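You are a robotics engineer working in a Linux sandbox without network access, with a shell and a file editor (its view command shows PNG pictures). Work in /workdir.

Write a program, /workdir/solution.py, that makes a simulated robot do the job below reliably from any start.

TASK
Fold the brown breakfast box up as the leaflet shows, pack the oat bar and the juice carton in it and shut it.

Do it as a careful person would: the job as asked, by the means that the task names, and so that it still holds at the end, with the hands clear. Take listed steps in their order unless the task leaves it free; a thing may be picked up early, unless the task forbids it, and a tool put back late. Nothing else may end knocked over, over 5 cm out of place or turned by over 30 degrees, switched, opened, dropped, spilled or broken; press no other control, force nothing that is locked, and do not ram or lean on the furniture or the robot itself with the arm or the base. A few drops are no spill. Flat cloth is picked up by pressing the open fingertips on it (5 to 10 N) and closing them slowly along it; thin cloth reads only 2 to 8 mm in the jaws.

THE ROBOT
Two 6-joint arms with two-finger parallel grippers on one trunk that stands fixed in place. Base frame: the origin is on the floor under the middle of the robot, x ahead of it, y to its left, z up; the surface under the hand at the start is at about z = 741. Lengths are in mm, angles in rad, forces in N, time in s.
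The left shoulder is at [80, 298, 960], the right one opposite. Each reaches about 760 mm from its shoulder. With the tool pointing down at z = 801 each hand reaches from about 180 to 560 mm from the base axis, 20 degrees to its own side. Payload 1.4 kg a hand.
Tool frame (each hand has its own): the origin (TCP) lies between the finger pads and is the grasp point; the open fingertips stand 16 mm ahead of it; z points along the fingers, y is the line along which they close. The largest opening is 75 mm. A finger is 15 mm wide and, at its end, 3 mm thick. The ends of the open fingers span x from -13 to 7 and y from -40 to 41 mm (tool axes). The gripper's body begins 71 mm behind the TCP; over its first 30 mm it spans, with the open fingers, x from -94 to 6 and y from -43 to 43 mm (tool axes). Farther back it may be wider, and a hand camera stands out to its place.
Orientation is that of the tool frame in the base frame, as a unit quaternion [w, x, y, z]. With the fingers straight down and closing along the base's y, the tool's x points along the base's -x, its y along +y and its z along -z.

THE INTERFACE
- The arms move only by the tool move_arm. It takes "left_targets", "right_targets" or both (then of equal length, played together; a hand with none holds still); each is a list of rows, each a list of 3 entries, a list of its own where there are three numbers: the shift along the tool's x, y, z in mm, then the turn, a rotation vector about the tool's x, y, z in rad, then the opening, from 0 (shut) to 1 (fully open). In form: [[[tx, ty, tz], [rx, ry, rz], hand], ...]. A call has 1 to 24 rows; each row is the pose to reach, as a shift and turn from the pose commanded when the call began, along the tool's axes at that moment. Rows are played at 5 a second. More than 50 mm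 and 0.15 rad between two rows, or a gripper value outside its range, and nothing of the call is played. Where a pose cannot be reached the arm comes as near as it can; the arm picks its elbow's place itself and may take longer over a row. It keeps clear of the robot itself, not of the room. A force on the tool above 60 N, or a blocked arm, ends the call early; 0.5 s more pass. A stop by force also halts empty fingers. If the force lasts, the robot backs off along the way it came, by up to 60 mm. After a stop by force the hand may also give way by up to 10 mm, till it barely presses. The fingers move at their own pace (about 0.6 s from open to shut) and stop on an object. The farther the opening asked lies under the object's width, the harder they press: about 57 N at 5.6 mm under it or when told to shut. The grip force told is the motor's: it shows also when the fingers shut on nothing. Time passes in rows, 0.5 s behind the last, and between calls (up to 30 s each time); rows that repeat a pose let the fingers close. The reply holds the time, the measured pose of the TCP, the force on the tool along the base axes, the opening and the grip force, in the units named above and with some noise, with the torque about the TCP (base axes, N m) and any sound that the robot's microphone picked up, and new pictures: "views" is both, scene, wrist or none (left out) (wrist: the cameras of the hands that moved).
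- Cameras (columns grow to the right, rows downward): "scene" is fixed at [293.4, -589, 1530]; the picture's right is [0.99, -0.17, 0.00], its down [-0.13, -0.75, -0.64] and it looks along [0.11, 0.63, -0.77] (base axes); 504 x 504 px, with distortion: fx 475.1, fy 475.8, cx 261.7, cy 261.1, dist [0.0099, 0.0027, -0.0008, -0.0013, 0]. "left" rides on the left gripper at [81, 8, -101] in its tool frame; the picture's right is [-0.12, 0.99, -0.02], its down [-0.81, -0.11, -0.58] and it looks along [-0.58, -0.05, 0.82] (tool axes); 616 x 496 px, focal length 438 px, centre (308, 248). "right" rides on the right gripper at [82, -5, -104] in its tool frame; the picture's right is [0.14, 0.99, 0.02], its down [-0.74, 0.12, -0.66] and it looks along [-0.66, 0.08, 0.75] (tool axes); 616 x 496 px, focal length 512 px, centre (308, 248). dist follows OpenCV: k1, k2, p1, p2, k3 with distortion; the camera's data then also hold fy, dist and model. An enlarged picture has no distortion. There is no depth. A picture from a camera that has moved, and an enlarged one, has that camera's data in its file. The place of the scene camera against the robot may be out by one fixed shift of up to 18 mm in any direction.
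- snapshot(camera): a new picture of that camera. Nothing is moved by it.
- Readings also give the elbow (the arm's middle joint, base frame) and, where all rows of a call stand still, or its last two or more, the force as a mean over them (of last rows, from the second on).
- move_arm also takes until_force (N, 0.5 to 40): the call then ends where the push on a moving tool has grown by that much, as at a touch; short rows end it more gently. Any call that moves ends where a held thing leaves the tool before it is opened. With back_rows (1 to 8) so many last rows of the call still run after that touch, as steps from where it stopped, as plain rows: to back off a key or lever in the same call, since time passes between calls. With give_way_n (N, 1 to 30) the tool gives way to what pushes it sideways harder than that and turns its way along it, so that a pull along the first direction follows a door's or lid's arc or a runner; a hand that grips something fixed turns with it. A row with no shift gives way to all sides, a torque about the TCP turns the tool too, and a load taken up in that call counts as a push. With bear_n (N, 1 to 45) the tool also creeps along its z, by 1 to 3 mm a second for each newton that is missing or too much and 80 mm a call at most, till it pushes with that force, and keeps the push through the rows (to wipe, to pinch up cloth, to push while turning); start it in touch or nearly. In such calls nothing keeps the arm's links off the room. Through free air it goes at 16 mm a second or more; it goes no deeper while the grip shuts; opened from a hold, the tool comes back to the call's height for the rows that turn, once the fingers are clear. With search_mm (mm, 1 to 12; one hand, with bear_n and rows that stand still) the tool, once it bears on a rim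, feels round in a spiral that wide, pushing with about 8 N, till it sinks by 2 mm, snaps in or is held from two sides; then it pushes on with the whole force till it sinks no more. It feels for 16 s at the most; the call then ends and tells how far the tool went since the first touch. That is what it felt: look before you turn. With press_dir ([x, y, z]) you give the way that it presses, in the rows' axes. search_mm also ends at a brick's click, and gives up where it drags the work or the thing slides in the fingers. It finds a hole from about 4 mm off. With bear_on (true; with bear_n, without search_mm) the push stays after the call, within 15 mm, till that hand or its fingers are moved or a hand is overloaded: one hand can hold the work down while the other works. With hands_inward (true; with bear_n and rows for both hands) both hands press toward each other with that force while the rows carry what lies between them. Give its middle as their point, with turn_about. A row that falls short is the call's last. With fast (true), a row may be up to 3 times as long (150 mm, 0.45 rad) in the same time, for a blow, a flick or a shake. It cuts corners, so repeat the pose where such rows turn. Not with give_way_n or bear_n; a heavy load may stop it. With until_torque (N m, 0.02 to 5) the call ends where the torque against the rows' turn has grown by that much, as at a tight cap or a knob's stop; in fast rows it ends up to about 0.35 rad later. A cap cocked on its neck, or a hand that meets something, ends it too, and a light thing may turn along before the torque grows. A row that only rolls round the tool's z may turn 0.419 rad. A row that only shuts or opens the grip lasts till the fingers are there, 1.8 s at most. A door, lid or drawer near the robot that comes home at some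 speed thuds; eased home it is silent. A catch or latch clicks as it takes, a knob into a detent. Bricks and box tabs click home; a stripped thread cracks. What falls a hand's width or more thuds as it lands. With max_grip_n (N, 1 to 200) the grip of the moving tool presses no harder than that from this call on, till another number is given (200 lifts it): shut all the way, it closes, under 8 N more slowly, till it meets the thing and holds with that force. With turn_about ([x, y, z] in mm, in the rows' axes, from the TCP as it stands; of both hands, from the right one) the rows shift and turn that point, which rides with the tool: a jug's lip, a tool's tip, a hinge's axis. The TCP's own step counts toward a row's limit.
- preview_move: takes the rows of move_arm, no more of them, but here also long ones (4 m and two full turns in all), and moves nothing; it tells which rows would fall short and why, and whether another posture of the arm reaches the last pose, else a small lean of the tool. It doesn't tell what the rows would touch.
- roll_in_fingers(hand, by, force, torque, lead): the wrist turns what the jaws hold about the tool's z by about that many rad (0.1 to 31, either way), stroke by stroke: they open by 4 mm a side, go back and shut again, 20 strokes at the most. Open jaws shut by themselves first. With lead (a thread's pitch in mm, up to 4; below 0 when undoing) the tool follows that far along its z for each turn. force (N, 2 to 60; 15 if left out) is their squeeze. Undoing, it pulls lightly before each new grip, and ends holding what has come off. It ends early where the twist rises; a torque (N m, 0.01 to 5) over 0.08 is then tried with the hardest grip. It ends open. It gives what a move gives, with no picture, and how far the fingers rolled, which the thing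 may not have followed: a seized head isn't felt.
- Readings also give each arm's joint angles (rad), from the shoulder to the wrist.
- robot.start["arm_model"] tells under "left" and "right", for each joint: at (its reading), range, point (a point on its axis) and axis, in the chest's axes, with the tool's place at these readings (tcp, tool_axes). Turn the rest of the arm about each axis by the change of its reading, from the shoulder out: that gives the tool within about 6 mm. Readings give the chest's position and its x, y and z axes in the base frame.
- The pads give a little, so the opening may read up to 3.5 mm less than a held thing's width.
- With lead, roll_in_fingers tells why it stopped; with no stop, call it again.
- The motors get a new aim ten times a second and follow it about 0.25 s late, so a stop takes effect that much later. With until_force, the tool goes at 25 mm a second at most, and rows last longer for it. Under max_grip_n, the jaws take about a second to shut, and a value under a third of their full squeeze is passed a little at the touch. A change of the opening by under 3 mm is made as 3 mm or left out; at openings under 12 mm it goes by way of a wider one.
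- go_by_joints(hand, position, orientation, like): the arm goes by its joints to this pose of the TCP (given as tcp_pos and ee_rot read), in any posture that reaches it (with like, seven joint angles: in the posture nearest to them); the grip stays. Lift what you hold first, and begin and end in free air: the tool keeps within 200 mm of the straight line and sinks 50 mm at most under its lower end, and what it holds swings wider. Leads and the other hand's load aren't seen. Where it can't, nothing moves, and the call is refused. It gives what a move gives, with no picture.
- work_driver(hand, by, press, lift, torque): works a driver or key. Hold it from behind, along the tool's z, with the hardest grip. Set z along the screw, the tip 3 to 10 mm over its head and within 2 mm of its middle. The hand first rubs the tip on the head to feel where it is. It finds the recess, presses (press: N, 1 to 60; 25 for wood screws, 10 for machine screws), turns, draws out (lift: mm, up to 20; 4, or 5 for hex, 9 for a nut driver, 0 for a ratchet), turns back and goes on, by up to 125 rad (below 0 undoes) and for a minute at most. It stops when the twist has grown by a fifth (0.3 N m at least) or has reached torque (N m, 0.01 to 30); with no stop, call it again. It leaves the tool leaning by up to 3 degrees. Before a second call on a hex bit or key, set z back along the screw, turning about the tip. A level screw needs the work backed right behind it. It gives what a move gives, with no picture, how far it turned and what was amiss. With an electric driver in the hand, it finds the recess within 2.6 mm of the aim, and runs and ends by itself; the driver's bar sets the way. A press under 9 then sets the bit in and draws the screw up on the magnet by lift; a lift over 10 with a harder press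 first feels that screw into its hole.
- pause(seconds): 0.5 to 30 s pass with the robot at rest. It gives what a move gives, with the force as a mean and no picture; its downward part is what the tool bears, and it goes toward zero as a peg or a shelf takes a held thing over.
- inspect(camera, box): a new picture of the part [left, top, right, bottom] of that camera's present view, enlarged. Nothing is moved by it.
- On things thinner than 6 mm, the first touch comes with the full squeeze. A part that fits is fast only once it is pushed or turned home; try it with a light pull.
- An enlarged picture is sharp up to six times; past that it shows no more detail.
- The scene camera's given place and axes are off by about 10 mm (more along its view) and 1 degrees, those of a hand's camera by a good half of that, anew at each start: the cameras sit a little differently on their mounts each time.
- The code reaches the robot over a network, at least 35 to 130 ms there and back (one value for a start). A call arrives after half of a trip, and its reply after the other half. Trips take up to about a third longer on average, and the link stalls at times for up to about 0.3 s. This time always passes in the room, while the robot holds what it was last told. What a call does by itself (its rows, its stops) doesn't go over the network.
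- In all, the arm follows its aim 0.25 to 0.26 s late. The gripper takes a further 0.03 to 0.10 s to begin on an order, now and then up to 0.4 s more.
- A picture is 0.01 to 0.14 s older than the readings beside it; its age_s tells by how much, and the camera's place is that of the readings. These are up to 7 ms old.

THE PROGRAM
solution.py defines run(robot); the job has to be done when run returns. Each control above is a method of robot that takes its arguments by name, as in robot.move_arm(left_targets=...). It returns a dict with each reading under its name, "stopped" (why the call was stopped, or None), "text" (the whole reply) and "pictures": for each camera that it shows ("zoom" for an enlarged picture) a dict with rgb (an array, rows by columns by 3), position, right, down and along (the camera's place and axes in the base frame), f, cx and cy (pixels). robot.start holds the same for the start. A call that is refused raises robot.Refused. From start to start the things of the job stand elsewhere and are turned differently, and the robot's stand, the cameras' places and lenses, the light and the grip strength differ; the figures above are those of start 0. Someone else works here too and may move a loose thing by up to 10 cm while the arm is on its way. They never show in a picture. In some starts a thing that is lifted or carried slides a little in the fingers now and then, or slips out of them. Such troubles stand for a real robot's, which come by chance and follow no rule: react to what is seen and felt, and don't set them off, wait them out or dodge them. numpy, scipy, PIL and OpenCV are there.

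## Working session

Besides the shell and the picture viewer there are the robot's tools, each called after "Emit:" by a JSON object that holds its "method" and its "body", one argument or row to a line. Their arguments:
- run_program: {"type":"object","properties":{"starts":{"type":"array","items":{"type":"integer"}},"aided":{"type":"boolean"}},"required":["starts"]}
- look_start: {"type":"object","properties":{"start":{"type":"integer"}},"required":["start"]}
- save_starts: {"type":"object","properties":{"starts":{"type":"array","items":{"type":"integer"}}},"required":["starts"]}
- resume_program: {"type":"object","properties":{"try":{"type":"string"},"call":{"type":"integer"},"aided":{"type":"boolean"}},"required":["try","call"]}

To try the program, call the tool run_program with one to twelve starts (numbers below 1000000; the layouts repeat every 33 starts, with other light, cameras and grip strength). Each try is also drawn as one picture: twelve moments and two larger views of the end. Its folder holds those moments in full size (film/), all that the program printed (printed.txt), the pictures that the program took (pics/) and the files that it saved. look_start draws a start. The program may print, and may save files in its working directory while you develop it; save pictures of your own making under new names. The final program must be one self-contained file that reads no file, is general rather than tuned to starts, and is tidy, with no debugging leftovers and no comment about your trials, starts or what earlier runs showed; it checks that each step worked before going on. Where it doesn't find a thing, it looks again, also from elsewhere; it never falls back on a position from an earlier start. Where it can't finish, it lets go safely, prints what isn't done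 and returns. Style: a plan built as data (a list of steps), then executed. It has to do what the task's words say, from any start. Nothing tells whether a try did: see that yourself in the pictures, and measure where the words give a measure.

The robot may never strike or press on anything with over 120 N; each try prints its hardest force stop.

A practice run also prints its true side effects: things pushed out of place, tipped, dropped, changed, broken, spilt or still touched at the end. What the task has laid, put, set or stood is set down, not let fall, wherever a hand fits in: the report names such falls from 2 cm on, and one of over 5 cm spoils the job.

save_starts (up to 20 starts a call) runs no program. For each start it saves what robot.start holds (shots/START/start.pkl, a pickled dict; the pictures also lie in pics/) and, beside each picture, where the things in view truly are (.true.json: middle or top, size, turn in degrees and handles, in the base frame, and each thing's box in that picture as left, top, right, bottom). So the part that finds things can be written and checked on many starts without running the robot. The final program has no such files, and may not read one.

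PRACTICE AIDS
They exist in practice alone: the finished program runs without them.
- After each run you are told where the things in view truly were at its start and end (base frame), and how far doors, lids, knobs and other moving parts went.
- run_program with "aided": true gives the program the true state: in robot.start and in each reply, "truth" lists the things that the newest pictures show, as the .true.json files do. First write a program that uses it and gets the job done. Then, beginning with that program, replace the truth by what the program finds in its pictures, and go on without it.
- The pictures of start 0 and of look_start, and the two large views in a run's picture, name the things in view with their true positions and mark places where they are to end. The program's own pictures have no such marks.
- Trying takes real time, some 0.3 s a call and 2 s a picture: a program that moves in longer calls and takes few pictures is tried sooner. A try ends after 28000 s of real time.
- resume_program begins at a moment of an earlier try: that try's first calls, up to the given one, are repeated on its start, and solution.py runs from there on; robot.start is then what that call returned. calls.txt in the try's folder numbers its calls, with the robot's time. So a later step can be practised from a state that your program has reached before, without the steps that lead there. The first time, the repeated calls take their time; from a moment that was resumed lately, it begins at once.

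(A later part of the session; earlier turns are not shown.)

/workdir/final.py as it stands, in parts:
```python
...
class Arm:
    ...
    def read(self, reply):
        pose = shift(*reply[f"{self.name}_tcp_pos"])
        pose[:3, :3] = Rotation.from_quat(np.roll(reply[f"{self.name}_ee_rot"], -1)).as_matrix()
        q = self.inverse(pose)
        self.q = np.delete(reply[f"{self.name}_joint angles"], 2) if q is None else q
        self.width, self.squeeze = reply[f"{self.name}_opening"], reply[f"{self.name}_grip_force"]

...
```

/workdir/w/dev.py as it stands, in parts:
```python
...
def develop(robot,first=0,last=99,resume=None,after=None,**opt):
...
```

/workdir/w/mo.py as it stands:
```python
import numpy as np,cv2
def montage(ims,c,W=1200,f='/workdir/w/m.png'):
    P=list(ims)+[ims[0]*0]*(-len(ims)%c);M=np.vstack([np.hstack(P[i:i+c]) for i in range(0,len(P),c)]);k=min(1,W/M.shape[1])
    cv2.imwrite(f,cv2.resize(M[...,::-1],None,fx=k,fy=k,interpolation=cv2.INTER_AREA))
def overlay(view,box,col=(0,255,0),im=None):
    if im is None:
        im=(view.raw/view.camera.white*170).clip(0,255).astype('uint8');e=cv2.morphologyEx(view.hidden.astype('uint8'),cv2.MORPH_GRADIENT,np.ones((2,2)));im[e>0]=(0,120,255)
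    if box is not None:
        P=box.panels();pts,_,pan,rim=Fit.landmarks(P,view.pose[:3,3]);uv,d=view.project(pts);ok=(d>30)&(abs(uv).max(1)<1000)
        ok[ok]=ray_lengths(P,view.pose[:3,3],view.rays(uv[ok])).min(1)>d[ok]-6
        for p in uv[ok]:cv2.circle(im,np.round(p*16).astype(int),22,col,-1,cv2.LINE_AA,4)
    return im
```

```bash
cd /workdir && cat src/j_pack.py src/k_lid.py; cat w/dev.py; cat w/lg w/tl w/ov
```

```text
# ----------------------------------------------------------------------------------- packing

def look_inside(job, side, item):
    """Finds the box anew. Gives the place in it where a thing shows, if it does."""
    def own_points(view):
        """The points of the thing's colour that are not part of another thing's print."""
        own = item.seen_in(job.box, view)[:, :2]
        others = np.vstack([other.seen_in(job.box, view)[:, :2] for other in job.items.values() if other is not item])
        return own[(norm(own[:, None] - others, axis=-1) > 12).all(1)]

    steep, views = job.views_of(side, (-40 * side, 0, 20), [(0, 0, 0, 240)]), job.views_of(side, (0, 0, 20))
    job.refit(views)
    points = max(map(own_points, steep + views), key=len)
    return shift(*(points.min(0) + points.max(0)) / 2, THICK) if len(points) > 24 else None


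def carry(job, side, item, way):
    """Takes a gripped thing along a way in the box frame. Where the arm is stopped, it brings the thing back."""
    arm = job.arms[side]
    try:
        job.go(side, *[At(pose, force=item.weight * Z) for pose in way], speed=70, laden=True)
        if not holds(job, side, item):
            raise Slip(f"the {item.name} has slipped")
    except Trouble:
        if holds(job, side, item):
            arm.halt()
            nearest = np.argmin([apart(arm.goal, job.box.pose @ pose)[0] for pose in way])
            job.go(side, *way[nearest::-1], speed=50)
        raise
    finally:
        item.pose = job.stand_at(*arm.goal[:2, 3], heading(arm.goal))


def pack(job, name, y, roll):
    """Lays a thing lengthwise in the box, at its own hand's end, while the other hand holds the box.

    The thing goes in rolled toward the front by `roll`, which keeps the hand off the open lid.
    """
    def at(x, y, z, roll=0):
        return shift(side * x, y, z + item.size[1] / 2 * abs(sin(roll))) @ rx(roll) @ rz(90 - 90 * side - flip) @ grip

    item = job.items[name]
    side = side_of(job, item)
    arm = job.arms[side]
    hold_side_wall(job, -side, 450, 90 * side, -90 - 25 * side)
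    if apart(item.pose, job.box.pose)[0] < 220 and (place := look_inside(job, side, item)) is not None:
        item.pose = job.box.pose @ place
        return
    put_aside(job, name)
    flip = 180 * (cos(heading(item.pose) - job.bearing(side, item.pose[:3, 3])) < 0)
    grip, x = grip_pose(item, flip, 20), min(91 - item.size[0] / 2, 36)
    if not take(job, item, grip):
        raise Trouble(f"the {name} was not taken")

    start = inv(job.box.pose) @ arm.goal
    carry(job, side, item, [start, shift(z=18) @ start, at(270, 50, 20), at(250, -15, 30), at(190, -15, 90, roll),
                            *[at(x, 0, 90, roll)] * 2, at(x, 0, 70, roll), at(x, y, 20, roll)])
    job.rig.settle(arm)
    job.go(side, at(x, y, THICK, roll), speed=30)
    job.go(side, At(opening=arm.width + 9), dwell=3)
    job.go(side, shift(z=20) @ arm.goal @ shift(z=-70), frame=BASE, speed=60, max_grip_n=200)
    if look_inside(job, side, item) is None:
        raise Trouble(f"the {name} does not show in the box")


def push_back(job, name):
    """Pushes a packed thing to the back wall, to make room before it."""
    def at(y, z):
        return shift(x, y, z) @ rx(np.interp(y, (-20, 25), (0, 12))) @ mirrored(side, aim(0, 0, 20))

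    item, side = job.items[name], job.free_sides()[0]
    x, before = np.clip((inv(job.box.pose) @ item.pose)[:2, 3] - (0, 42), (-45, -52), (45, -20))
    job.reach(side, at(before, 90), 0)
    job.go(side, at(before, 10), speed=80)
    job.rig.settle(job.arms[side])
    job.go(side, At(at(60 - item.size[1], 10), force=.7 * Y), speed=50, dwell=3)
    job.go(side, at(-5, 12), at(-20, 90), speed=80)
    place = look_inside(job, side, item)
    if place is None or place[1, 3] < 25:
        raise Trouble(f"the {name} is not at the back wall")


# ----------------------------------------------------------------------------------- the lid

def fold_flap(job):
    """Pinches the tuck flap on the upright lid and bends it forward."""
    def grip(flap, out=0):
        upright = shift(30, 66.5, 240) @ aim(0, 0, 50) @ shift(z=-out)
        return swung("flap", angles["back wall"], angles["lid"], flap) @ inv(swung("flap", 90)) @ upright

    angles = job.box.angles
    hold_side_wall(job, -1, 450, 110, -115)
    job.look(1, (60, 66, 170), {"lid": 3, "flap": 4}, ways=[(0, 0, 45)])
    job.reach(1, grip(angles["flap"], 70), 50)
    job.go(1, grip(angles["flap"]))
    job.pinch(1)
    job.go(1, *map(grip, np.linspace(angles["flap"], 92, 7)), speed=80)
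    job.rig.call("pause", seconds=3)
    job.go(1, *map(grip, (75, 60, 45)), speed=80)
    job.let_go(1)
    angles["flap"] = 42
    job.look(1, (60, 50, 170), {"lid": 3, "flap": 10}, ways=[(0, 0, 45)])
    if angles["flap"] < 25:
        raise Trouble("the flap is not folded")


def fold_wings(job):
    """Both hands fold the wings and lower the lid till they are between the side walls; one then presses it on."""
    def grip(side, lid, wing, out=0):
        fold = swung(wings[side], angles["back wall"], lid, wing)
        return fold @ mirrored(side, edge_grip(146, 214, wrist, wrist - 90)) @ shift(z=-out)

    def both(lid, wing, push=(0, 0)):
        """Takes the lid and both wings from where they are to these angles."""
        stages = {side: np.linspace((angles["lid"], angles[name], push[0]), (lid, wing, push[1]), 5)
                  for side, name in wings.items()}
        job.together({side: [At(grip(side, *stage[:2]), force=-stage[2] * Z) for stage in stages[side]]
                      for side in NAMES}, speed=70)
        angles.update({"lid": lid, **dict.fromkeys(wings.values(), wing)})

    def leaving(side):
        return [At(), At(opening=14), At(), At(), grip(side, 38, 88, 35), shift(45 * side, 0, 20) @ grip(side, 33, 75, 35)]

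    def on_flap(lid, push=0, off=0):
        point = apply(swung("flap", angles["back wall"], lid, angles["flap"]), (35, 281, -2 - off))
        return At(shift(*point) @ aim(-60, -30, 35), 0, -push * Z)

    angles, wings = job.box.angles, {side: f"{name} wing" for side, name in NAMES.items()}
    views = [view for side in NAMES for view in job.views_of(side, (70 * side, 66, 110), [(0, 0, 30)])]
    job.refit(views, dict.fromkeys(("lid", "flap", *wings.values()), 3))
    wrist = 35  # low enough for the hands to come in under the flap
    for side, name in wings.items():
        job.reach(side, grip(side, angles["lid"], angles[name], 70), 40)
    job.together({side: [grip(side, angles["lid"], angles[name])] for side, name in wings.items()})
    job.pinch(*NAMES)
    both(angles["lid"], 50)
    job.box.pose = job.stand_at(452, 10, -89)
    both(angles["lid"], 93)
    job.together({side: [At(opening=9)] for side in NAMES}, dwell=2)
    wrist = 47  # high enough for the cameras to stay off the table
    job.together({side: [grip(side, angles["lid"], 93)] for side in NAMES}, dwell=2)
    job.pinch(*NAMES)
    both(34, 93, (2, 4.5))
    both(40, 91, (4.5, 5))
    job.check_pinch(*NAMES)
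    angles.update({"lid": 38, **dict.fromkeys(wings.values(), 88)})
    job.together({1: leaving(1), -1: [At(force=-6 * Z)]}, speed=80)
    job.reach(1, on_flap(38, off=35).pose, 0)
    job.go(1, on_flap(38), speed=50)
    job.together({-1: leaving(-1), 1: [on_flap(42, 4)]}, speed=80)
    job.go(1, *[on_flap(angle, 3) for angle in (47, 51, 55)], speed=40)
    job.rig.call("pause", seconds=8)
    job.go(1, on_flap(52, 1), on_flap(45), on_flap(40, off=30), speed=40)
    angles["lid"] = 42
    look_at_lid(job, dict.fromkeys(wings.values(), 10))
    if angles["lid"] < 27 or min(angles[name] for name in wings.values()) < 45:
        raise Trouble("the wings are not between the side walls")
    angles.update(dict.fromkeys(wings.values(), 88))


def look_at_lid(job, creases=()):
    views = [view for side in NAMES for view in job.views_of(side, (20 * side, -10, 70))]
    return job.refit(views, {"lid": 10, "flap": 15, **dict(creases)})


def flap_is_in(job):
    _, y, z = apply(folded(job.box.angles)["flap"], (0, 328, 0))
    return job.box.angles["lid"] > 80 or y > -76 and z < 66


def lift_lid(job):
    """Raises a lid whose flap has come down before the front wall, with a fingertip under its corner."""
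    def under(lid, out=0):
        point = apply(swung("lid", angles["back wall"], lid), (80, 263, 22))
        return shift(*point) @ rz(-87 - heading(job.box.pose)) @ aim(190, 0, 70) @ shift(z=-out)

    angles = job.box.angles
    job.reach(1, under(angles["lid"], 60), 0)
    job.go(1, under(angles["lid"], 22), speed=50)
    job.rig.settle(job.arms[1])
    job.go(1, *map(under, np.linspace(angles["lid"], 34, 6)), under(36, 60), speed=40)
    angles["lid"] = 42
    look_at_lid(job)
    if angles["lid"] > 56:
        raise Trouble("the lid does not come up again")


def tuck_flap(job):
    """One finger bends the flap under the half-shut lid; the other then takes the lid down with it.

    The left hand backs the box meanwhile.
    """
    def on_flap(lid, flap, push=0):
        point = apply(swung("flap", angles["back wall"], lid, flap), (10, 301, 0))
        opening = np.interp(flap, (90, 120), (FULL, 56))
        return one_finger(point, rx(8) @ aim(0, 0, 27), -Y, opening, push * unit((10, 66.5, 70) - point))

    def on_lid(lid, tilt, opening, push, down):
        point = apply(swung("lid", angles["back wall"], lid), (10, 220, 0))
        return one_finger(point, rx(tilt) @ aim(0, 0, 27), Y, opening, push * Y - down * Z)

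    def behind(y, out=0):
        return shift(10, y, 50) @ aim(190, 185, 61) @ shift(z=-out)

    def press(at):
        job.together({1: [at], -1: [At(force=-at.force * Y)]}, speed=50, dwell=1)
        for arm in job.arms.values():
            arm.insist()

    angles = job.box.angles
    if flap_is_in(job):
        return
    if angles["lid"] > 53:
        lift_lid(job)
    lid, flap = angles["lid"], angles["flap"]
    job.reach(-1, behind(96, 60), 0)
    job.go(-1, behind(96), behind(82), speed=50)
    job.reach(1, shift(0, -10, 35) @ on_flap(lid, flap).pose, FULL)
    for angle, bend in zip(np.linspace(lid, 46, 7), np.linspace(flap, 118, 7)):
        press(on_flap(angle, bend, min((bend - flap) / 10, 5)))
    for stage in ((49, 8, 45, 4, 4), (56, 15, 44, 2, 5.5), (63, 22, 44, 1, 6), (70, 27, 44, 1, 6.5), (71, 27, 44, 1, 6.5)):
        press(on_lid(*stage))
    for stage in ((72, 21, 52, 0, 6.5), (75, 10, 66, 0, 6.5), (83, 5, FULL, 0, 8), (90, 5, FULL, 0, 10)):
        press(on_lid(*stage))
    for arm in job.arms.values():
        arm.relax()
    job.together({1: [At(), shift(z=60) @ on_lid(90, 5, FULL, 0, 0).pose], -1: [behind(96), behind(96, 60)]}, speed=80)
    angles.update({"lid": 86, "flap": 93})
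    look_at_lid(job)
    if not flap_is_in(job):
        raise Trouble("the flap is not in the box")


def press_lid(job):
    def on_lid(lid, push=0, off=0):
        point = apply(swung("lid", angles["back wall"], lid), (0, 250, -2.5 - off))
        return At(shift(*point) @ rx(15) @ aim(-90), 60, -push * Z)

    angles = job.box.angles
    tuck_flap(job)
    job.rest(-1)
    job.reach(1, on_lid(angles["lid"], off=30).pose, 60)
    job.go(1, *map(on_lid, np.linspace(angles["lid"], 91, 4), (0, 2, 3, 4)), on_lid(91, 12), speed=35)
    job.rig.call("pause", seconds=10)
    ajar = job.miss(1)[2] > 10
    job.go(1, on_lid(91), on_lid(91, off=60))
    angles.update({"lid": 90, "flap": 90})
    look_at_lid(job)
    if ajar or angles["lid"] <= 80:
        raise Trouble("the lid does not stay shut")


def set_box_down(job):
    hold_side_wall(job, -1, 410, 0, -90)
    job.let_go(-1, 30, 90)
# development harness: state persistence, truth comparison, montage
exec(open('/workdir/w/hd.py').read());import os,traceback
short=lambda n:''.join(w[0] for w in n.split()) if n not in('flap','lid') else n
class Dev:n=0;truth={};ims=[];fits=[];W=None;log=None;verbose=0;job=None;fresh=set()
def say(*a,loud=0):
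    if Dev.log is None:Dev.log=open('log.txt','w')
    print(*a,file=Dev.log,flush=True)
    if loud or Dev.verbose:print(*a)
_call=Rig.call
def call(s,control,**kw):
    r=_call(s,control,**kw);Dev.n+=1
    t=[l for l in r['text'].split('\n') if l and not l.startswith(('left_','right_','chest','time_s','taken')) and 'joints allow' not in l and 'cy of its own' not in l]
    if t or r['stopped']:say('   !!',Dev.n,str(t)[:150].replace('; the commanded pose is now the measured one',''))
    if r.get('truth'):
        if control!='snapshot' or Dev.moved:Dev.truth={}
        Dev.truth.update({t['name'].replace('brown breakfast box','').strip().replace('tuck flap','flap').replace('lid wing','wing'):t for t in r['truth']})
    Dev.moved=control!='snapshot'
    return r
Rig.call=call;Dev.moved=1
def true_box():
    T=Dev.truth
    if '' not in T:return None
    t=T[''];Q=[(complex(*p),complex(*T[n]['pivot'][:2])) for n,p in(('front wall',(0,-66.5)),('back wall',(0,66.5)),('left outer wall',(-108.3,0)),('right outer wall',(108.3,0))) if n in T]+[(0,complex(*t['centre'][:2]))]
    a,c=np.array(Q).T;z=((c-c.mean())*np.conj(a-a.mean())).sum()+3300*np.exp(1j*np.radians(t['yaw']));z/=abs(z);o=c.mean()-z*a.mean()
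    return shift(o.real,o.imag,t['centre'][2]-1.5)@rz(np.degrees(np.angle(z)))
def addim(im,label=''):
    im=im[::-1,::-1].copy();cv2.putText(im,f'{Dev.n} {label}',(4,34),0,1.2,(255,255,0),3);Dev.ims.append(im);cv2.imwrite(f'o{Dev.n:03}_{len(Dev.ims):03}.jpg',im[...,::-1])
def flush():
    cv2.imwrite('/workdir/w/m.png',np.zeros((8,8),'uint8'))
    if Dev.ims:
        n=len(Dev.ims)
        for f in('m.png','/workdir/w/m.png'):montage(Dev.ims,2 if n<5 else 3 if n<10 else 4 if n<21 else 5 if n<31 else 6,1100 if n<21 else 1300,f)
def report(box,was=None):
    o='';B=true_box()
    if was is not None:D=inv(was.pose)@box.pose;o+=f'moved {D[:3,3]} {heading(D):.1f} '
    if B is not None and Dev.W is not None:D=inv(Dev.W@B)@box.pose;o+=f"ERR {D[:3,3]} {heading(D):.1f}"+(f" t{Dev.truth['']['tilt']}" if Dev.truth['']['tilt'] else '')
    for n in CREASES:
        t=Dev.truth.get(n,{}).get('now');e=box.angles[n]
        if (t is not None and abs(t-e)>3.5) or (was is not None and abs(e-Dev.last.get(n,0))>4):o+=f" {short(n)}={e:.0f}"+('' if t is None else f'({t:.0f})');Dev.last[n]=e
    return o
Dev.last={}
_adopt=Job.adopt
def adopt(s,fit,*a,**k):
    say(f'   # {Dev.n} {fit.support():.2f}/{fit.agrees.sum()}',report(fit.box,s.box))
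    for v in fit.views:addim(overlay(v,fit.box))
    if Dev.keep:
        V=[copy.deepcopy(v) for v in fit.views]
        for v in V:v.raw=(v.raw-.5).clip(0,255).astype('uint8')
        dump((Dev.n,V,s.box,fit.box,Dev.truth,Dev.W,Dev.args),f'fit{Dev.n:03}.pkl')
    return _adopt(s,fit,*a,**k)
_refit=Job.refit
def refit(s,views,creases=None,loose=ON_TABLE):Dev.args=(creases,loose);return _refit(s,views,creases,loose)
Job.refit=refit;Dev.args=None
Job.adopt=adopt;Dev.keep=1
def peek(job,side,box=True):
    v=job.view(side);say(f'   o {Dev.n}',report(job.box));addim(overlay(v,job.box if box else None))
def angs(job,side,names=None):
    job.rig.call('snapshot',camera=NAMES[side]);n=NAMES[side][0]
    say('    ',*[f"{short(k)}={t['now']}" for k,t in sorted(Dev.truth.items()) if 'now' in t and short(k) in (names or ('bw','fw',n+'ow',n+'wt',n+'iw'))],*([] if true_box() is None else ['box at',(D:=inv(job.box.pose)@Dev.W@true_box())[:3,3],round(heading(D),1)]))
def scene(job,p=(0,0,60),half=100):
    c=job.rig.call('snapshot',camera='scene')['pictures']['scene'];d=apply(job.box.pose,p)-c['position'];z=d@c['along']
    u,v=np.clip(np.array([d@c['right'],d@c['down']])/z*c['f']+(c['cx'],c['cy']),half,504-half)
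    im=job.rig.call('inspect',camera='scene',box=[int(u-half),int(v-half),int(u+half),int(v+half)])['pictures']['zoom']['rgb'];addim(cv2.resize(im[49:-49],(616,496))[::-1,::-1]);say(f'   s {Dev.n}',report(job.box))
_measure=Item.measure
def measure(s,views,level,*a,**k):
    e=_measure(s,views,level,*a,**k);t=Dev.truth.get(s.name);o=''
    if t and Dev.W is not None and s.pose is not None:o=f"ERR {(s.block().pose[:3,3]-apply(Dev.W,t['centre']))} {wrap(heading(s.pose)-heading(Dev.W)-t['yaw']-90*(s.name[0]=='j'),180):.0f} true size {t['size']}"
    say(f'   i {Dev.n} {s.name} {e:.1f}',*([] if s.pose is None else [s.pose[:2,3],round(heading(s.pose)),s.size]),o)
    for v in views[-1:]:
        im=overlay(v,None)
        if s.pose is not None:cv2.polylines(im,[cv2.convexHull(v.project(apply(s.pose,s.CORNERS*s.size))[0].astype('int32'))],1,(255,0,255),2)
        if Dev.items:addim(im)
    return e
Item.measure=measure;Dev.items=1
_tog=Job.together
def together(s,paths,frame=None,**kw):
    _tog(s,paths,frame,**kw);F=inv(s.box.pose if frame is None else frame);o=[]
    for k in paths:
        a=s.arms[k];g,J=a.statics(a.q);fr=a.friction*(FRICTION+LOAD_FRICTION*abs(g));f=np.linalg.lstsq((J[:3]/STIFFNESS/fr).T,(a.command-a.q+a.sag*g/STIFFNESS)/fr-a.motion,rcond=None)[0]
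        o.append(f"{a.name[0]} {(F@a.goal)[:3,3].round().astype(int)} e{(F@a.tip()-F@a.goal)[:3,3]} f{F[:3,:3]@f} w{a.width}"+(f' g{a.squeeze}' if a.width>25 and a.squeeze>1 else '')+(f" rot{np.degrees(rotvec(F@a.tip()@inv(F@a.goal)))}\n     q{a.q} lack{(a.lack()*1e3).round()} lead{((a.command-a.q)*1e3).round()} m{a.motion}\n" if Dev.joints else ''))
    if Dev.moves:say(Dev.n,' | '.join(o))
Job.together=together;Dev.moves=1;Dev.joints=0
class Pk(pickle.Pickler):
    def persistent_id(s,o):
        if isinstance(o,type) and globals().get(o.__name__) is o and o.__name__ in('Job','Rig','Arm','Camera','View','Box','Item','Block','At'):return o.__name__
        if o is Dev.robot:return 'robot'
        if callable(o) and getattr(o,'__name__','')=='<lambda>':return 'lambda'
class Un(pickle.Unpickler):
    def persistent_load(s,k):return Dev.robot if k=='robot' else None if k=='lambda' else globals()[k]
Dev.robot=object()
def dump(o,f):Pk(open(f,'wb')).dump(o)
def undump(f):return Un(open(f,'rb')).load()
def mark(job,name):
    dump((job,Dev.W,Dev.n,Dev.last),f'state_{Dev.n}.pkl');say(f'== {Dev.n}: {name}')
def restore(run,n):
    job,Dev.W,Dev.n,Dev.last=undump(glob.glob(f'/workdir/runs/{run}*/state_{n}.pkl')[0])
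    class R:start=pickle.load(open('/workdir/shots/6/start.pkl','rb'))
    new=Job(R)
    for a,b in [(job,new),(job.rig,new.rig)]+[(job.arms[s],new.arms[s]) for s in NAMES]+[(job.items[k],new.items[k]) for k in job.items]:a.__dict__={**b.__dict__,**a.__dict__}
    for k,i in breakfast().items():
        for a in('colour','weight'):setattr(job.items[k],a,getattr(i,a))
    return job
def logged(f):
    def g(job,*a):
        try:return f(job,*a)
        except Trouble as e:say('RETRY',Dev.n,e,[f'{f.name}:{f.lineno}' for f in traceback.extract_tb(e.__traceback__) if '/src/' in f.filename][:3]);dump((job,Dev.W,Dev.n,Dev.last),f'state_{Dev.n}.pkl');raise
    return g
def develop(robot,first=0,last=99,resume=None,after=None,**opt):
    Dev.robot=robot
    for k,v in opt.items():setattr(Dev,k,v)
    job=restore(*resume) if resume else Job(robot);Dev.job=job;t=time.time()
    if 'before' in opt:opt['before'](job)
    try:
        for i,step in list(enumerate(PLAN))[first:last]:
            mark(job,f'{i} {step.title}');carry_out(job,step._replace(action=logged(step.action)))
            if i==0:
                T=[k for k in robot.start.get('truth',[]) if k['name'].startswith('brown')];Dev.truth={t['name'][20:]:t for t in T};B=true_box()
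                if B is None:job.face(1,job.box.pose[:3,3]);job.view(1);B=true_box();job.rest(1)
                if B is not None:Dev.W=job.box.pose@inv(B)
                say('box',job.box.pose[:3,3],round(heading(job.box.pose)),'far',round(job.far))
                for a in job.arms.values():say(a.errors,a.friction,a.sag*100)
        mark(job,'end')
        if after:after(job);mark(job,'end2')
        say(f'done {time.time()-t:.0f}s',loud=1)
    except Trouble as e:say('TROUBLE',Dev.n,e,[f'{f.name}:{f.lineno}' for f in traceback.extract_tb(e.__traceback__) if '/src/' in f.filename][:3],loud=1)
    except Exception:say(traceback.format_exc()[-900:],loud=1)
    dump((job,Dev.W,Dev.n,Dev.last),'state_last.pkl');flush()

def stepwise(lo,hi,see):
    "split the moves of calls lo..hi (counted unsplit) into single waypoints, calling see(job) after each"
    def f(job):
        go=Job.go;c=[0]
        def split(s,side,*path,**kw):
            c[0]+=1
            if not lo<=c[0]<=hi:return go(s,side,*path,**kw)
            for p in path:go(s,side,p,**kw);see(s)
        Job.go=split
    return f
_seen_in=Item.seen_in
def seen_in(s,box,view):
    P=_seen_in(s,box,view);say(f'   in {Dev.n} {s.name[0]} {len(P)}',*([P.min(0)[:2],P.max(0)[:2]] if len(P) else []))
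    if Dev.inside:addim(overlay(view,None))
    return P
Item.seen_in=seen_in;Dev.inside=0
#!/bin/bash
n=$(ls /workdir/runs | tail -1 | cut -c1-3)
for f in /workdir/runs/${RUN:-$n}*/log.txt; do echo $f | cut -d/ -f4; grep -v '^\[' $f | sed -n "/${1:-.}/,${2:+/$2/}$([ -z "$2" ] && echo '$')p" | sed -E 's/ +/ /g; s/\[ /[/g; s/ [rl](wt|iw)=(89|9[01])\([89][0-9]\)//g' | cut -c1-170; done
#!/bin/bash
n=$(ls /workdir/runs | tail -1 | cut -c1-3)
for f in /workdir/runs/${RUN:-$n}*/log.txt; do echo -n "$(echo $f | cut -d/ -f4) "; grep '^==' $f | tail -3 | awk '{printf "%s%s ",$2,$3}'; echo; grep -h -B${1:-4} 'RETRY' $f | sed -E 's/ +/ /g; s/\[ /[/g; s/ [rl](wt|iw)=(89|9[01])\([89][0-9]\)//g' | cut -c1-170; done
#!/usr/bin/env python
# w/ov run_start:lo-hi ... (or run_start:-k for the last k) -> w/m.png
import sys,glob,cv2,os
exec(open('/workdir/w/mo.py').read())
ims=[]
for a in sys.argv[1:]:
    r,s=a.split(':');n,_,st=r.partition('_');F=sorted(glob.glob(f'/workdir/runs/{n}_start{st or "*"}/o*.jpg'))
    if s.startswith('-'):F=F[int(s):]
    else:
        R=[(int(p.split('-')[0]),int(p.split('-')[-1])) for p in s.split(',')];F=[f for f in F if any(lo<=int(os.path.basename(f)[1:].split('_')[0])<=hi for lo,hi in R)]
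    for f in F:
        im=cv2.imread(f)[...,::-1].copy();cv2.putText(im,'s'+st,(520,34),0,1.2,(255,0,0),3);ims.append(im)
n=len(ims);montage(ims,2 if n<5 else 3 if n<10 else 4 if n<21 else 5,1100 if n<21 else 1300,'/workdir/w/m.png')
```

```bash
cd /workdir && cat > solution.py <<'E'
exec(open('/workdir/w/dev.py').read())
def run(robot):develop(robot)
E
cat w/hd.py; df -h /workdir | tail -1; du -sh runs
```

```text
exec(open('/workdir/w/mo.py').read());import pickle,glob,time,sys
for f_ in sorted(glob.glob('/workdir/src/[a-z]_*.py')):exec(compile(open(f_).read(),f_,'exec'))
np.set_printoptions(suppress=True,precision=1,linewidth=220)
/dev/vda        252G   11G   71G  13% /
8.2G	runs
```

Emit:
{"method": "run_program", "body": {
  "starts": [38,44,45,46,47,48,50,52,66,67,72,73],
  "aided": true
}}

```text
start 38: the program ran to its end; ended at 1189 s after 503 calls; force stops 0; side effects: none; picture: runs/134_start38/film.png
truly, at the start (base frame, mm): brown breakfast box middle [298.0, 51.0, 751.0], turned -116.0 degrees; oat bar middle [338.0, 349.0, 758.0], turned 143.0 degrees; brown breakfast box inside top [302.0, 49.0, 752.0], turned -116.0 degrees; juice carton middle [374.0, -335.0, 764.0], turned 155.0 degrees; brown breakfast box right outer wall middle [236.0, -78.0, 751.0], turned to 0.0 degrees (shut 90.0, open 0.0); brown breakfast box right wall top middle [219.0, -112.0, 751.0], turned to 0.0 degrees (shut 90.0, open 0.0); brown breakfast box right back ear middle [329.0, -114.0, 751.0], turned to 0.0 degrees (shut 90.0, open 0.0); brown breakfast box right inner wall middle [203.0, -146.0, 751.0], turned to 0.0 degrees (shut 90.0, open 0.0); brown breakfast box right front ear middle [150.0, -28.0, 751.0], turned to -0.0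 degrees (shut 90.0, open 0.0); brown breakfast box back wall middle [389.0, 7.0, 751.0], turned to -0.0 degrees (shut 90.0, open 0.0); brown breakfast box front wall middle [207.0, 94.0, 751.0], turned to 0.0 degrees (shut 90.0, open 0.0); brown breakfast box right lid wing middle [426.0, -148.0, 751.0], turned to 0.0 degrees (shut 90.0, open 0.0); brown breakfast box lid middle [479.0, -37.0, 751.0], turned to 0.0 degrees (shut 90.0, open 0.0); brown breakfast box left outer wall middle [360.0, 179.0, 751.0], turned to 0.0 degrees (shut 90.0, open 0.0); brown breakfast box left back ear middle [447.0, 129.0, 751.0], turned to 0.0 degrees (shut 90.0, open 0.0); brown breakfast box left front ear middle [267.0, 216.0, 751.0], turned to -0.0 degrees (shut 90.0, open 0.0)
truly, at the end (base frame, mm): brown breakfast box right wall top middle [443.0, -103.0, 820.0], turned to 82.3 degrees (shut 90.0, open 0.0); brown breakfast box left wall top middle [433.0, 107.0, 820.0], turned to 86.6 degrees (shut 90.0, open 0.0); brown breakfast box right lid wing middle [443.0, -95.0, 791.0], turned to 89.2 degrees (shut 90.0, open 0.0); brown breakfast box right front ear middle [407.0, -105.0, 784.0], turned to 89.6 degrees (shut 90.0, open 0.0); brown breakfast box right inner wall middle [443.0, -99.0, 787.0], turned to 97.0 degrees (shut 90.0, open 0.0); brown breakfast box right outer wall middle [444.0, -106.0, 785.0], turned to 89.7 degrees (shut 90.0, open 0.0); brown breakfast box lid middle [438.0, 2.0, 817.0], turned to 91.0 degrees (shut 90.0, open 0.0); brown breakfast box left lid wing middle [433.0, 100.0, 791.0], turned to 89.1 degrees (shut 90.0, open 0.0); brown breakfast box left inner wall middle [433.0, 104.0, 786.0], turned to 92.8 degrees (shut 90.0, open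 0.0); brown breakfast box left outer wall middle [432.0, 111.0, 785.0], turned to 89.6 degrees (shut 90.0, open 0.0); brown breakfast box left front ear middle [396.0, 105.0, 784.0], turned to 89.6 degrees (shut 90.0, open 0.0); brown breakfast box front wall middle [371.0, -1.0, 785.0], turned to 89.3 degrees (shut 90.0, open 0.0); brown breakfast box tuck flap middle [374.0, -1.0, 784.0], turned to 88.7 degrees (shut 90.0, open 0.0); brown breakfast box back wall middle [504.0, 6.0, 785.0], turned to 91.1 degrees (shut 90.0, open 0.0); leaflet middle [784.0, 40.0, 882.0], turned -92.0 degrees
truly, parts that move: brown breakfast box right outer wall turns from 90 (shut) to 0 (open) degrees: 0 at the start, -2.2 to 90.4 on the way, 89.7 at the end; brown breakfast box right wall top turns from 90 (shut) to 0 (open) degrees: 0 at the start, 0 to 95.5 on the way, 82.3 at the end; brown breakfast box right back ear turns from 90 (shut) to 0 (open) degrees: 0 at the start, 0 to 144.8 on the way, 89.6 at the end; brown breakfast box right inner wall turns from 90 (shut) to 0 (open) degrees: 0 at the start, 0 to 108.3 on the way, 97 at the end; brown breakfast box right front ear turns from 90 (shut) to 0 (open) degrees: -0 at the start, -76.1 to 141.3 on the way, 89.6 at the end; brown breakfast box back wall turns from 90 (shut) to 0 (open) degrees: -0 at the start, -0 to 95.2 on the way, 91.1 at the end; brown breakfast box front wall turns from 90 (shut) to 0 (open) degrees: 0 at the start, -1.2 to 161.8 on the way, 89.3 at the end; brown breakfast box right lid wing turns from 90 (shut) to 0 (open) degrees: 0 at the start, 0 to 93.4 on the way, 89.2 at the end
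done 1991s

start 44: the program ran to its end; ended at 1277 s after 537 calls; force stops 0; side effects: none; picture: runs/134_start44/film.png
truly, at the start (base frame, mm): brown breakfast box middle [428.0, 145.0, 748.0], turned -69.0 degrees; oat bar middle [471.0, 478.0, 756.0], turned 58.0 degrees; brown breakfast box inside top [432.0, 146.0, 750.0], turned -69.0 degrees; juice carton middle [371.0, -181.0, 762.0], turned 116.0 degrees; brown breakfast box right front ear middle [383.0, -17.0, 748.0], turned to -0.0 degrees (shut 90.0, open 0.0); brown breakfast box front wall middle [334.0, 109.0, 748.0], turned to 0.0 degrees (shut 90.0, open 0.0); brown breakfast box right outer wall middle [479.0, 11.0, 748.0], turned to 0.0 degrees (shut 90.0, open 0.0); brown breakfast box right wall top middle [492.0, -24.0, 748.0], turned to 0.0 degrees (shut 90.0, open 0.0); brown breakfast box right inner wall middle [506.0, -59.0, 748.0], turned to 0.0 degrees (shut 90.0, open 0.0); brown breakfast box left front ear middle [287.0, 236.0, 748.0], turned to -0.0 degrees (shut 90.0, open 0.0); brown breakfast box left inner wall middle [351.0, 349.0, 748.0], turned to 0.0 degrees (shut 90.0, open 0.0); brown breakfast box left wall top middle [364.0, 314.0, 748.0], turned to 0.0 degrees (shut 90.0, open 0.0); brown breakfast box right back ear middle [569.0, 54.0, 748.0], turned to 0.0 degrees (shut 90.0, open 0.0); brown breakfast box left outer wall middle [377.0, 279.0, 748.0], turned to 0.0 degrees (shut 90.0, open 0.0); brown breakfast box back wall middle [523.0, 181.0, 748.0], turned to -0.0 degrees (shut 90.0, open 0.0); brown breakfast box left back ear middle [473.0, 307.0, 748.0], turned to 0.0 degrees (shut 90.0, open 0.0)
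truly, at the end (base frame, mm): brown breakfast box right wall top middle [458.0, -94.0, 817.0], turned to 84.5 degrees (shut 90.0, open 0.0); brown breakfast box left wall top middle [441.0, 116.0, 817.0], turned to 86.4 degrees (shut 90.0, open 0.0); brown breakfast box right lid wing middle [458.0, -86.0, 789.0], turned to 89.1 degrees (shut 90.0, open 0.0); brown breakfast box left lid wing middle [442.0, 108.0, 789.0], turned to 89.1 degrees (shut 90.0, open 0.0); brown breakfast box right inner wall middle [458.0, -90.0, 784.0], turned to 94.9 degrees (shut 90.0, open 0.0); brown breakfast box right outer wall middle [458.0, -97.0, 783.0], turned to 89.6 degrees (shut 90.0, open 0.0); brown breakfast box left inner wall middle [441.0, 112.0, 784.0], turned to 93.0 degrees (shut 90.0, open 0.0); brown breakfast box left outer wall middle [441.0, 119.0, 783.0], turned to 89.6 degrees (shut 90.0, open 0.0); brown breakfast box lid middle [450.0, 11.0, 815.0], turned to 91.0 degrees (shut 90.0, open 0.0); brown breakfast box front wall middle [383.0, 6.0, 782.0], turned to 89.3 degrees (shut 90.0, open 0.0); brown breakfast box tuck flap middle [386.0, 6.0, 781.0], turned to 88.6 degrees (shut 90.0, open 0.0); brown breakfast box back wall middle [515.0, 16.0, 783.0], turned to 91.0 degrees (shut 90.0, open 0.0)
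truly, parts that move: brown breakfast box right front ear turns from 90 (shut) to 0 (open) degrees: -0 at the start, -34.4 to 143.2 on the way, 89.6 at the end; brown breakfast box front wall turns from 90 (shut) to 0 (open) degrees: 0 at the start, -1.5 to 150.5 on the way, 89.3 at the end; brown breakfast box right outer wall turns from 90 (shut) to 0 (open) degrees: 0 at the start, -0.4 to 90.5 on the way, 89.6 at the end; brown breakfast box right wall top turns from 90 (shut) to 0 (open) degrees: 0 at the start, 0 to 97.9 on the way, 84.5 at the end; brown breakfast box right inner wall turns from 90 (shut) to 0 (open) degrees: 0 at the start, 0 to 110.8 on the way, 94.9 at the end; brown breakfast box left front ear turns from 90 (shut) to 0 (open) degrees: -0 at the start, -33.8 to 144.5 on the way, 89.6 at the end; brown breakfast box left inner wall turns from 90 (shut) to 0 (open) degrees: 0 at the start, 0 to 109.6 on the way, 93 at the end; brown breakfast box left wall top turns from 90 (shut) to 0 (open) degrees: 0 at the start, 0 to 99.2 on the way, 86.4 at the end
done 2181s

start 45: the program ran to its end; ended at 1236 s after 519 calls; force stops 0; side effects: none; picture: runs/134_start45/film.png
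truly, at the start (base frame, mm): brown breakfast box middle [393.0, 104.0, 743.0], turned -89.0 degrees; oat bar middle [391.0, -240.0, 751.0], turned -13.0 degrees; brown breakfast box inside top [397.0, 104.0, 745.0], turned -89.0 degrees; juice carton middle [257.0, 445.0, 756.0], turned 154.0 degrees; brown breakfast box left inner wall middle [389.0, 322.0, 743.0], turned to 0.0 degrees (shut 90.0, open 0.0); brown breakfast box left wall top middle [390.0, 284.0, 743.0], turned to 0.0 degrees (shut 90.0, open 0.0); brown breakfast box left front ear middle [291.0, 236.0, 743.0], turned to -0.0 degrees (shut 90.0, open 0.0); brown breakfast box left outer wall middle [390.0, 247.0, 743.0], turned to 0.0 degrees (shut 90.0, open 0.0); brown breakfast box right front ear middle [297.0, -33.0, 743.0], turned to -0.0 degrees (shut 90.0, open 0.0); brown breakfast box left back ear middle [490.0, 241.0, 743.0], turned to 0.0 degrees (shut 90.0, open 0.0); brown breakfast box right outer wall middle [396.0, -39.0, 743.0], turned to 0.0 degrees (shut 90.0, open 0.0); brown breakfast box right wall top middle [397.0, -77.0, 743.0], turned to 0.0 degrees (shut 90.0, open 0.0); brown breakfast box right inner wall middle [398.0, -114.0, 743.0], turned to 0.0 degrees (shut 90.0, open 0.0); brown breakfast box front wall middle [293.0, 102.0, 743.0], turned to 0.0 degrees (shut 90.0, open 0.0); brown breakfast box right back ear middle [496.0, -29.0, 743.0], turned to 0.0 degrees (shut 90.0, open 0.0); brown breakfast box back wall middle [495.0, 106.0, 743.0], turned to -0.0 degrees (shut 90.0, open 0.0)
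truly, at the end (base frame, mm): brown breakfast box right wall top middle [441.0, -100.0, 813.0], turned to 85.9 degrees (shut 90.0, open 0.0); brown breakfast box left wall top middle [432.0, 110.0, 813.0], turned to 85.8 degrees (shut 90.0, open 0.0); brown breakfast box right lid wing middle [441.0, -92.0, 784.0], turned to 89.1 degrees (shut 90.0, open 0.0); brown breakfast box left lid wing middle [432.0, 103.0, 784.0], turned to 89.1 degrees (shut 90.0, open 0.0); brown breakfast box lid middle [437.0, 5.0, 810.0], turned to 90.9 degrees (shut 90.0, open 0.0); brown breakfast box right inner wall middle [441.0, -96.0, 779.0], turned to 93.5 degrees (shut 90.0, open 0.0); brown breakfast box left inner wall middle [432.0, 107.0, 779.0], turned to 93.6 degrees (shut 90.0, open 0.0); brown breakfast box right outer wall middle [441.0, -103.0, 778.0], turned to 89.6 degrees (shut 90.0, open 0.0); brown breakfast box left outer wall middle [431.0, 114.0, 778.0], turned to 89.6 degrees (shut 90.0, open 0.0); brown breakfast box right front ear middle [404.0, -101.0, 777.0], turned to 89.6 degrees (shut 90.0, open 0.0); brown breakfast box front wall middle [369.0, 2.0, 778.0], turned to 89.3 degrees (shut 90.0, open 0.0); brown breakfast box tuck flap middle [372.0, 2.0, 777.0], turned to 88.7 degrees (shut 90.0, open 0.0); brown breakfast box back wall middle [502.0, 8.0, 778.0], turned to 91.1 degrees (shut 90.0, open 0.0); leaflet middle [814.0, 191.0, 875.0], turned -83.0 degrees
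truly, parts that move: brown breakfast box left inner wall turns from 90 (shut) to 0 (open) degrees: 0 at the start, 0 to 109 on the way, 93.6 at the end; brown breakfast box left wall top turns from 90 (shut) to 0 (open) degrees: 0 at the start, 0 to 99.5 on the way, 85.8 at the end; brown breakfast box left front ear turns from 90 (shut) to 0 (open) degrees: -0 at the start, -76.4 to 145.8 on the way, 89.6 at the end; brown breakfast box left outer wall turns from 90 (shut) to 0 (open) degrees: 0 at the start, -1 to 90.4 on the way, 89.6 at the end; brown breakfast box right front ear turns from 90 (shut) to 0 (open) degrees: -0 at the start, -76.4 to 141.2 on the way, 89.6 at the end; brown breakfast box left back ear turns from 90 (shut) to 0 (open) degrees: 0 at the start, -0.7 to 147.5 on the way, 89.6 at the end; brown breakfast box right outer wall turns from 90 (shut) to 0 (open) degrees: 0 at the start, -0.2 to 90.3 on the way, 89.6 at the end; brown breakfast box right wall top turns from 90 (shut) to 0 (open) degrees: 0 at the start, 0 to 93.2 on the way, 85.9 at the end
done 2070s

start 46: the program ran to its end; ended at 1248 s after 543 calls; force stops 0; side effects: none; picture: runs/134_start46/film.png
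truly, at the start (base frame, mm): brown breakfast box middle [352.0, -46.0, 735.0], turned -90.0 degrees; oat bar middle [434.0, 348.0, 742.0], turned -64.0 degrees; brown breakfast box inside top [356.0, -46.0, 736.0], turned -90.0 degrees; juice carton middle [430.0, -437.0, 750.0], turned -149.0 degrees; brown breakfast box right inner wall middle [354.0, -264.0, 735.0], turned to 0.0 degrees (shut 90.0, open 0.0); brown breakfast box left inner wall middle [351.0, 173.0, 735.0], turned to 0.0 degrees (shut 90.0, open 0.0); brown breakfast box right wall top middle [354.0, -226.0, 735.0], turned to 0.0 degrees (shut 90.0, open 0.0); brown breakfast box left wall top middle [351.0, 135.0, 735.0], turned to 0.0 degrees (shut 90.0, open 0.0); brown breakfast box right outer wall middle [353.0, -189.0, 735.0], turned to 0.0 degrees (shut 90.0, open 0.0); brown breakfast box right front ear middle [254.0, -181.0, 735.0], turned to -0.0 degrees (shut 90.0, open 0.0); brown breakfast box left outer wall middle [351.0, 97.0, 735.0], turned to 0.0 degrees (shut 90.0, open 0.0); brown breakfast box left front ear middle [252.0, 89.0, 735.0], turned to -0.0 degrees (shut 90.0, open 0.0)
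truly, at the end (base frame, mm): brown breakfast box left wall top middle [428.0, 119.0, 804.0], turned to 87.2 degrees (shut 90.0, open 0.0); brown breakfast box right wall top middle [442.0, -91.0, 804.0], turned to 86.0 degrees (shut 90.0, open 0.0); brown breakfast box left lid wing middle [429.0, 112.0, 775.0], turned to 89.1 degrees (shut 90.0, open 0.0); brown breakfast box left inner wall middle [428.0, 116.0, 770.0], turned to 92.2 degrees (shut 90.0, open 0.0); brown breakfast box left outer wall middle [428.0, 123.0, 769.0], turned to 89.6 degrees (shut 90.0, open 0.0); brown breakfast box right lid wing middle [442.0, -83.0, 775.0], turned to 89.1 degrees (shut 90.0, open 0.0); brown breakfast box lid middle [435.0, 14.0, 801.0], turned to 91.2 degrees (shut 90.0, open 0.0); brown breakfast box right inner wall middle [442.0, -87.0, 770.0], turned to 93.4 degrees (shut 90.0, open 0.0); brown breakfast box right outer wall middle [442.0, -94.0, 769.0], turned to 89.6 degrees (shut 90.0, open 0.0); brown breakfast box right front ear middle [405.0, -93.0, 768.0], turned to 89.6 degrees (shut 90.0, open 0.0); brown breakfast box front wall middle [368.0, 10.0, 769.0], turned to 89.4 degrees (shut 90.0, open 0.0); brown breakfast box tuck flap middle [371.0, 10.0, 768.0], turned to 88.4 degrees (shut 90.0, open 0.0); brown breakfast box back wall middle [501.0, 19.0, 769.0], turned to 90.8 degrees (shut 90.0, open 0.0); leaflet middle [825.0, -43.0, 866.0], turned -90.0 degrees
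truly, parts that move: brown breakfast box right inner wall turns from 90 (shut) to 0 (open) degrees: 0 at the start, 0 to 110.4 on the way, 93.4 at the end; brown breakfast box left inner wall turns from 90 (shut) to 0 (open) degrees: 0 at the start, 0 to 109.2 on the way, 92.2 at the end; brown breakfast box right wall top turns from 90 (shut) to 0 (open) degrees: 0 at the start, 0 to 95.8 on the way, 86 at the end; brown breakfast box left wall top turns from 90 (shut) to 0 (open) degrees: 0 at the start, 0 to 99.4 on the way, 87.2 at the end; brown breakfast box right outer wall turns from 90 (shut) to 0 (open) degrees: 0 at the start, -0.5 to 90.4 on the way, 89.6 at the end; brown breakfast box right front ear turns from 90 (shut) to 0 (open) degrees: -0 at the start, -51.9 to 141.6 on the way, 89.6 at the end; brown breakfast box left outer wall turns from 90 (shut) to 0 (open) degrees: 0 at the start, -0.9 to 90.3 on the way, 89.6 at the end; brown breakfast box left front ear turns from 90 (shut) to 0 (open) degrees: -0 at the start, -51.9 to 145.3 on the way, 89.6 at the end
done 2023s

start 47: the program ran to its end; ended at 1193 s after 505 calls; force stops 0; side effects: none; picture: runs/134_start47/film.png
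truly, at the start (base frame, mm): brown breakfast box middle [395.0, -9.0, 735.0], turned -78.0 degrees; oat bar middle [488.0, 352.0, 742.0], turned 100.0 degrees; brown breakfast box inside top [399.0, -8.0, 736.0], turned -78.0 degrees; juice carton middle [348.0, -344.0, 749.0], turned -83.0 degrees; brown breakfast box right front ear middle [325.0, -162.0, 735.0], turned to -0.0 degrees (shut 90.0, open 0.0); brown breakfast box left wall top middle [358.0, 168.0, 735.0], turned to 0.0 degrees (shut 90.0, open 0.0); brown breakfast box left front ear middle [270.0, 102.0, 735.0], turned to -0.0 degrees (shut 90.0, open 0.0); brown breakfast box left outer wall middle [366.0, 131.0, 735.0], turned to 0.0 degrees (shut 90.0, open 0.0); brown breakfast box left inner wall middle [350.0, 204.0, 735.0], turned to 0.0 degrees (shut 90.0, open 0.0); brown breakfast box front wall middle [297.0, -30.0, 735.0], turned to 0.0 degrees (shut 90.0, open 0.0); brown breakfast box right outer wall middle [425.0, -149.0, 735.0], turned to 0.0 degrees (shut 90.0, open 0.0); brown breakfast box right wall top middle [432.0, -186.0, 735.0], turned to 0.0 degrees (shut 90.0, open 0.0); brown breakfast box right inner wall middle [440.0, -223.0, 735.0], turned to 0.0 degrees (shut 90.0, open 0.0); brown breakfast box left back ear middle [465.0, 144.0, 735.0], turned to 0.0 degrees (shut 90.0, open 0.0); brown breakfast box right back ear middle [521.0, -121.0, 735.0], turned to 0.0 degrees (shut 90.0, open 0.0); brown breakfast box back wall middle [494.0, 12.0, 735.0], turned to -0.0 degrees (shut 90.0, open 0.0)
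truly, at the end (base frame, mm): brown breakfast box left wall top middle [443.0, 107.0, 804.0], turned to 85.1 degrees (shut 90.0, open 0.0); brown breakfast box right wall top middle [459.0, -103.0, 804.0], turned to 81.1 degrees (shut 90.0, open 0.0); brown breakfast box left lid wing middle [443.0, 99.0, 775.0], turned to 89.1 degrees (shut 90.0, open 0.0); brown breakfast box right lid wing middle [458.0, -95.0, 775.0], turned to 89.2 degrees (shut 90.0, open 0.0); brown breakfast box left front ear middle [406.0, 104.0, 768.0], turned to 89.6 degrees (shut 90.0, open 0.0); brown breakfast box left inner wall middle [443.0, 103.0, 770.0], turned to 94.3 degrees (shut 90.0, open 0.0); brown breakfast box right inner wall middle [458.0, -99.0, 771.0], turned to 98.2 degrees (shut 90.0, open 0.0); brown breakfast box left outer wall middle [442.0, 110.0, 769.0], turned to 89.6 degrees (shut 90.0, open 0.0); brown breakfast box lid middle [451.0, 2.0, 801.0], turned to 91.0 degrees (shut 90.0, open 0.0); brown breakfast box right outer wall middle [459.0, -106.0, 769.0], turned to 89.7 degrees (shut 90.0, open 0.0); brown breakfast box front wall middle [384.0, -3.0, 769.0], turned to 89.3 degrees (shut 90.0, open 0.0); brown breakfast box tuck flap middle [387.0, -3.0, 768.0], turned to 88.7 degrees (shut 90.0, open 0.0); brown breakfast box back wall middle [516.0, 7.0, 769.0], turned to 91.1 degrees (shut 90.0, open 0.0)
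truly, parts that move: brown breakfast box right front ear turns from 90 (shut) to 0 (open) degrees: -0 at the start, -76.2 to 140.9 on the way, 89.6 at the end; brown breakfast box left wall top turns from 90 (shut) to 0 (open) degrees: 0 at the start, 0 to 99.2 on the way, 85.1 at the end; brown breakfast box left front ear turns from 90 (shut) to 0 (open) degrees: -0 at the start, -76.2 to 146.7 on the way, 89.6 at the end; brown breakfast box left outer wall turns from 90 (shut) to 0 (open) degrees: 0 at the start, -0.8 to 90.3 on the way, 89.6 at the end; brown breakfast box left inner wall turns from 90 (shut) to 0 (open) degrees: 0 at the start, 0 to 108.6 on the way, 94.3 at the end; brown breakfast box front wall turns from 90 (shut) to 0 (open) degrees: 0 at the start, -1.1 to 161.9 on the way, 89.3 at the end; brown breakfast box right outer wall turns from 90 (shut) to 0 (open) degrees: 0 at the start, -0.5 to 90.4 on the way, 89.7 at the end; brown breakfast box right wall top turns from 90 (shut) to 0 (open) degrees: 0 at the start, 0 to 92.3 on the way, 81.1 at the end
done 2004s

start 48: the program ran to its end; ended at 912 s after 357 calls; force stops 0; side effects: togo back is still touched; togo left back ear is still touched; picture: runs/134_start48/film.png
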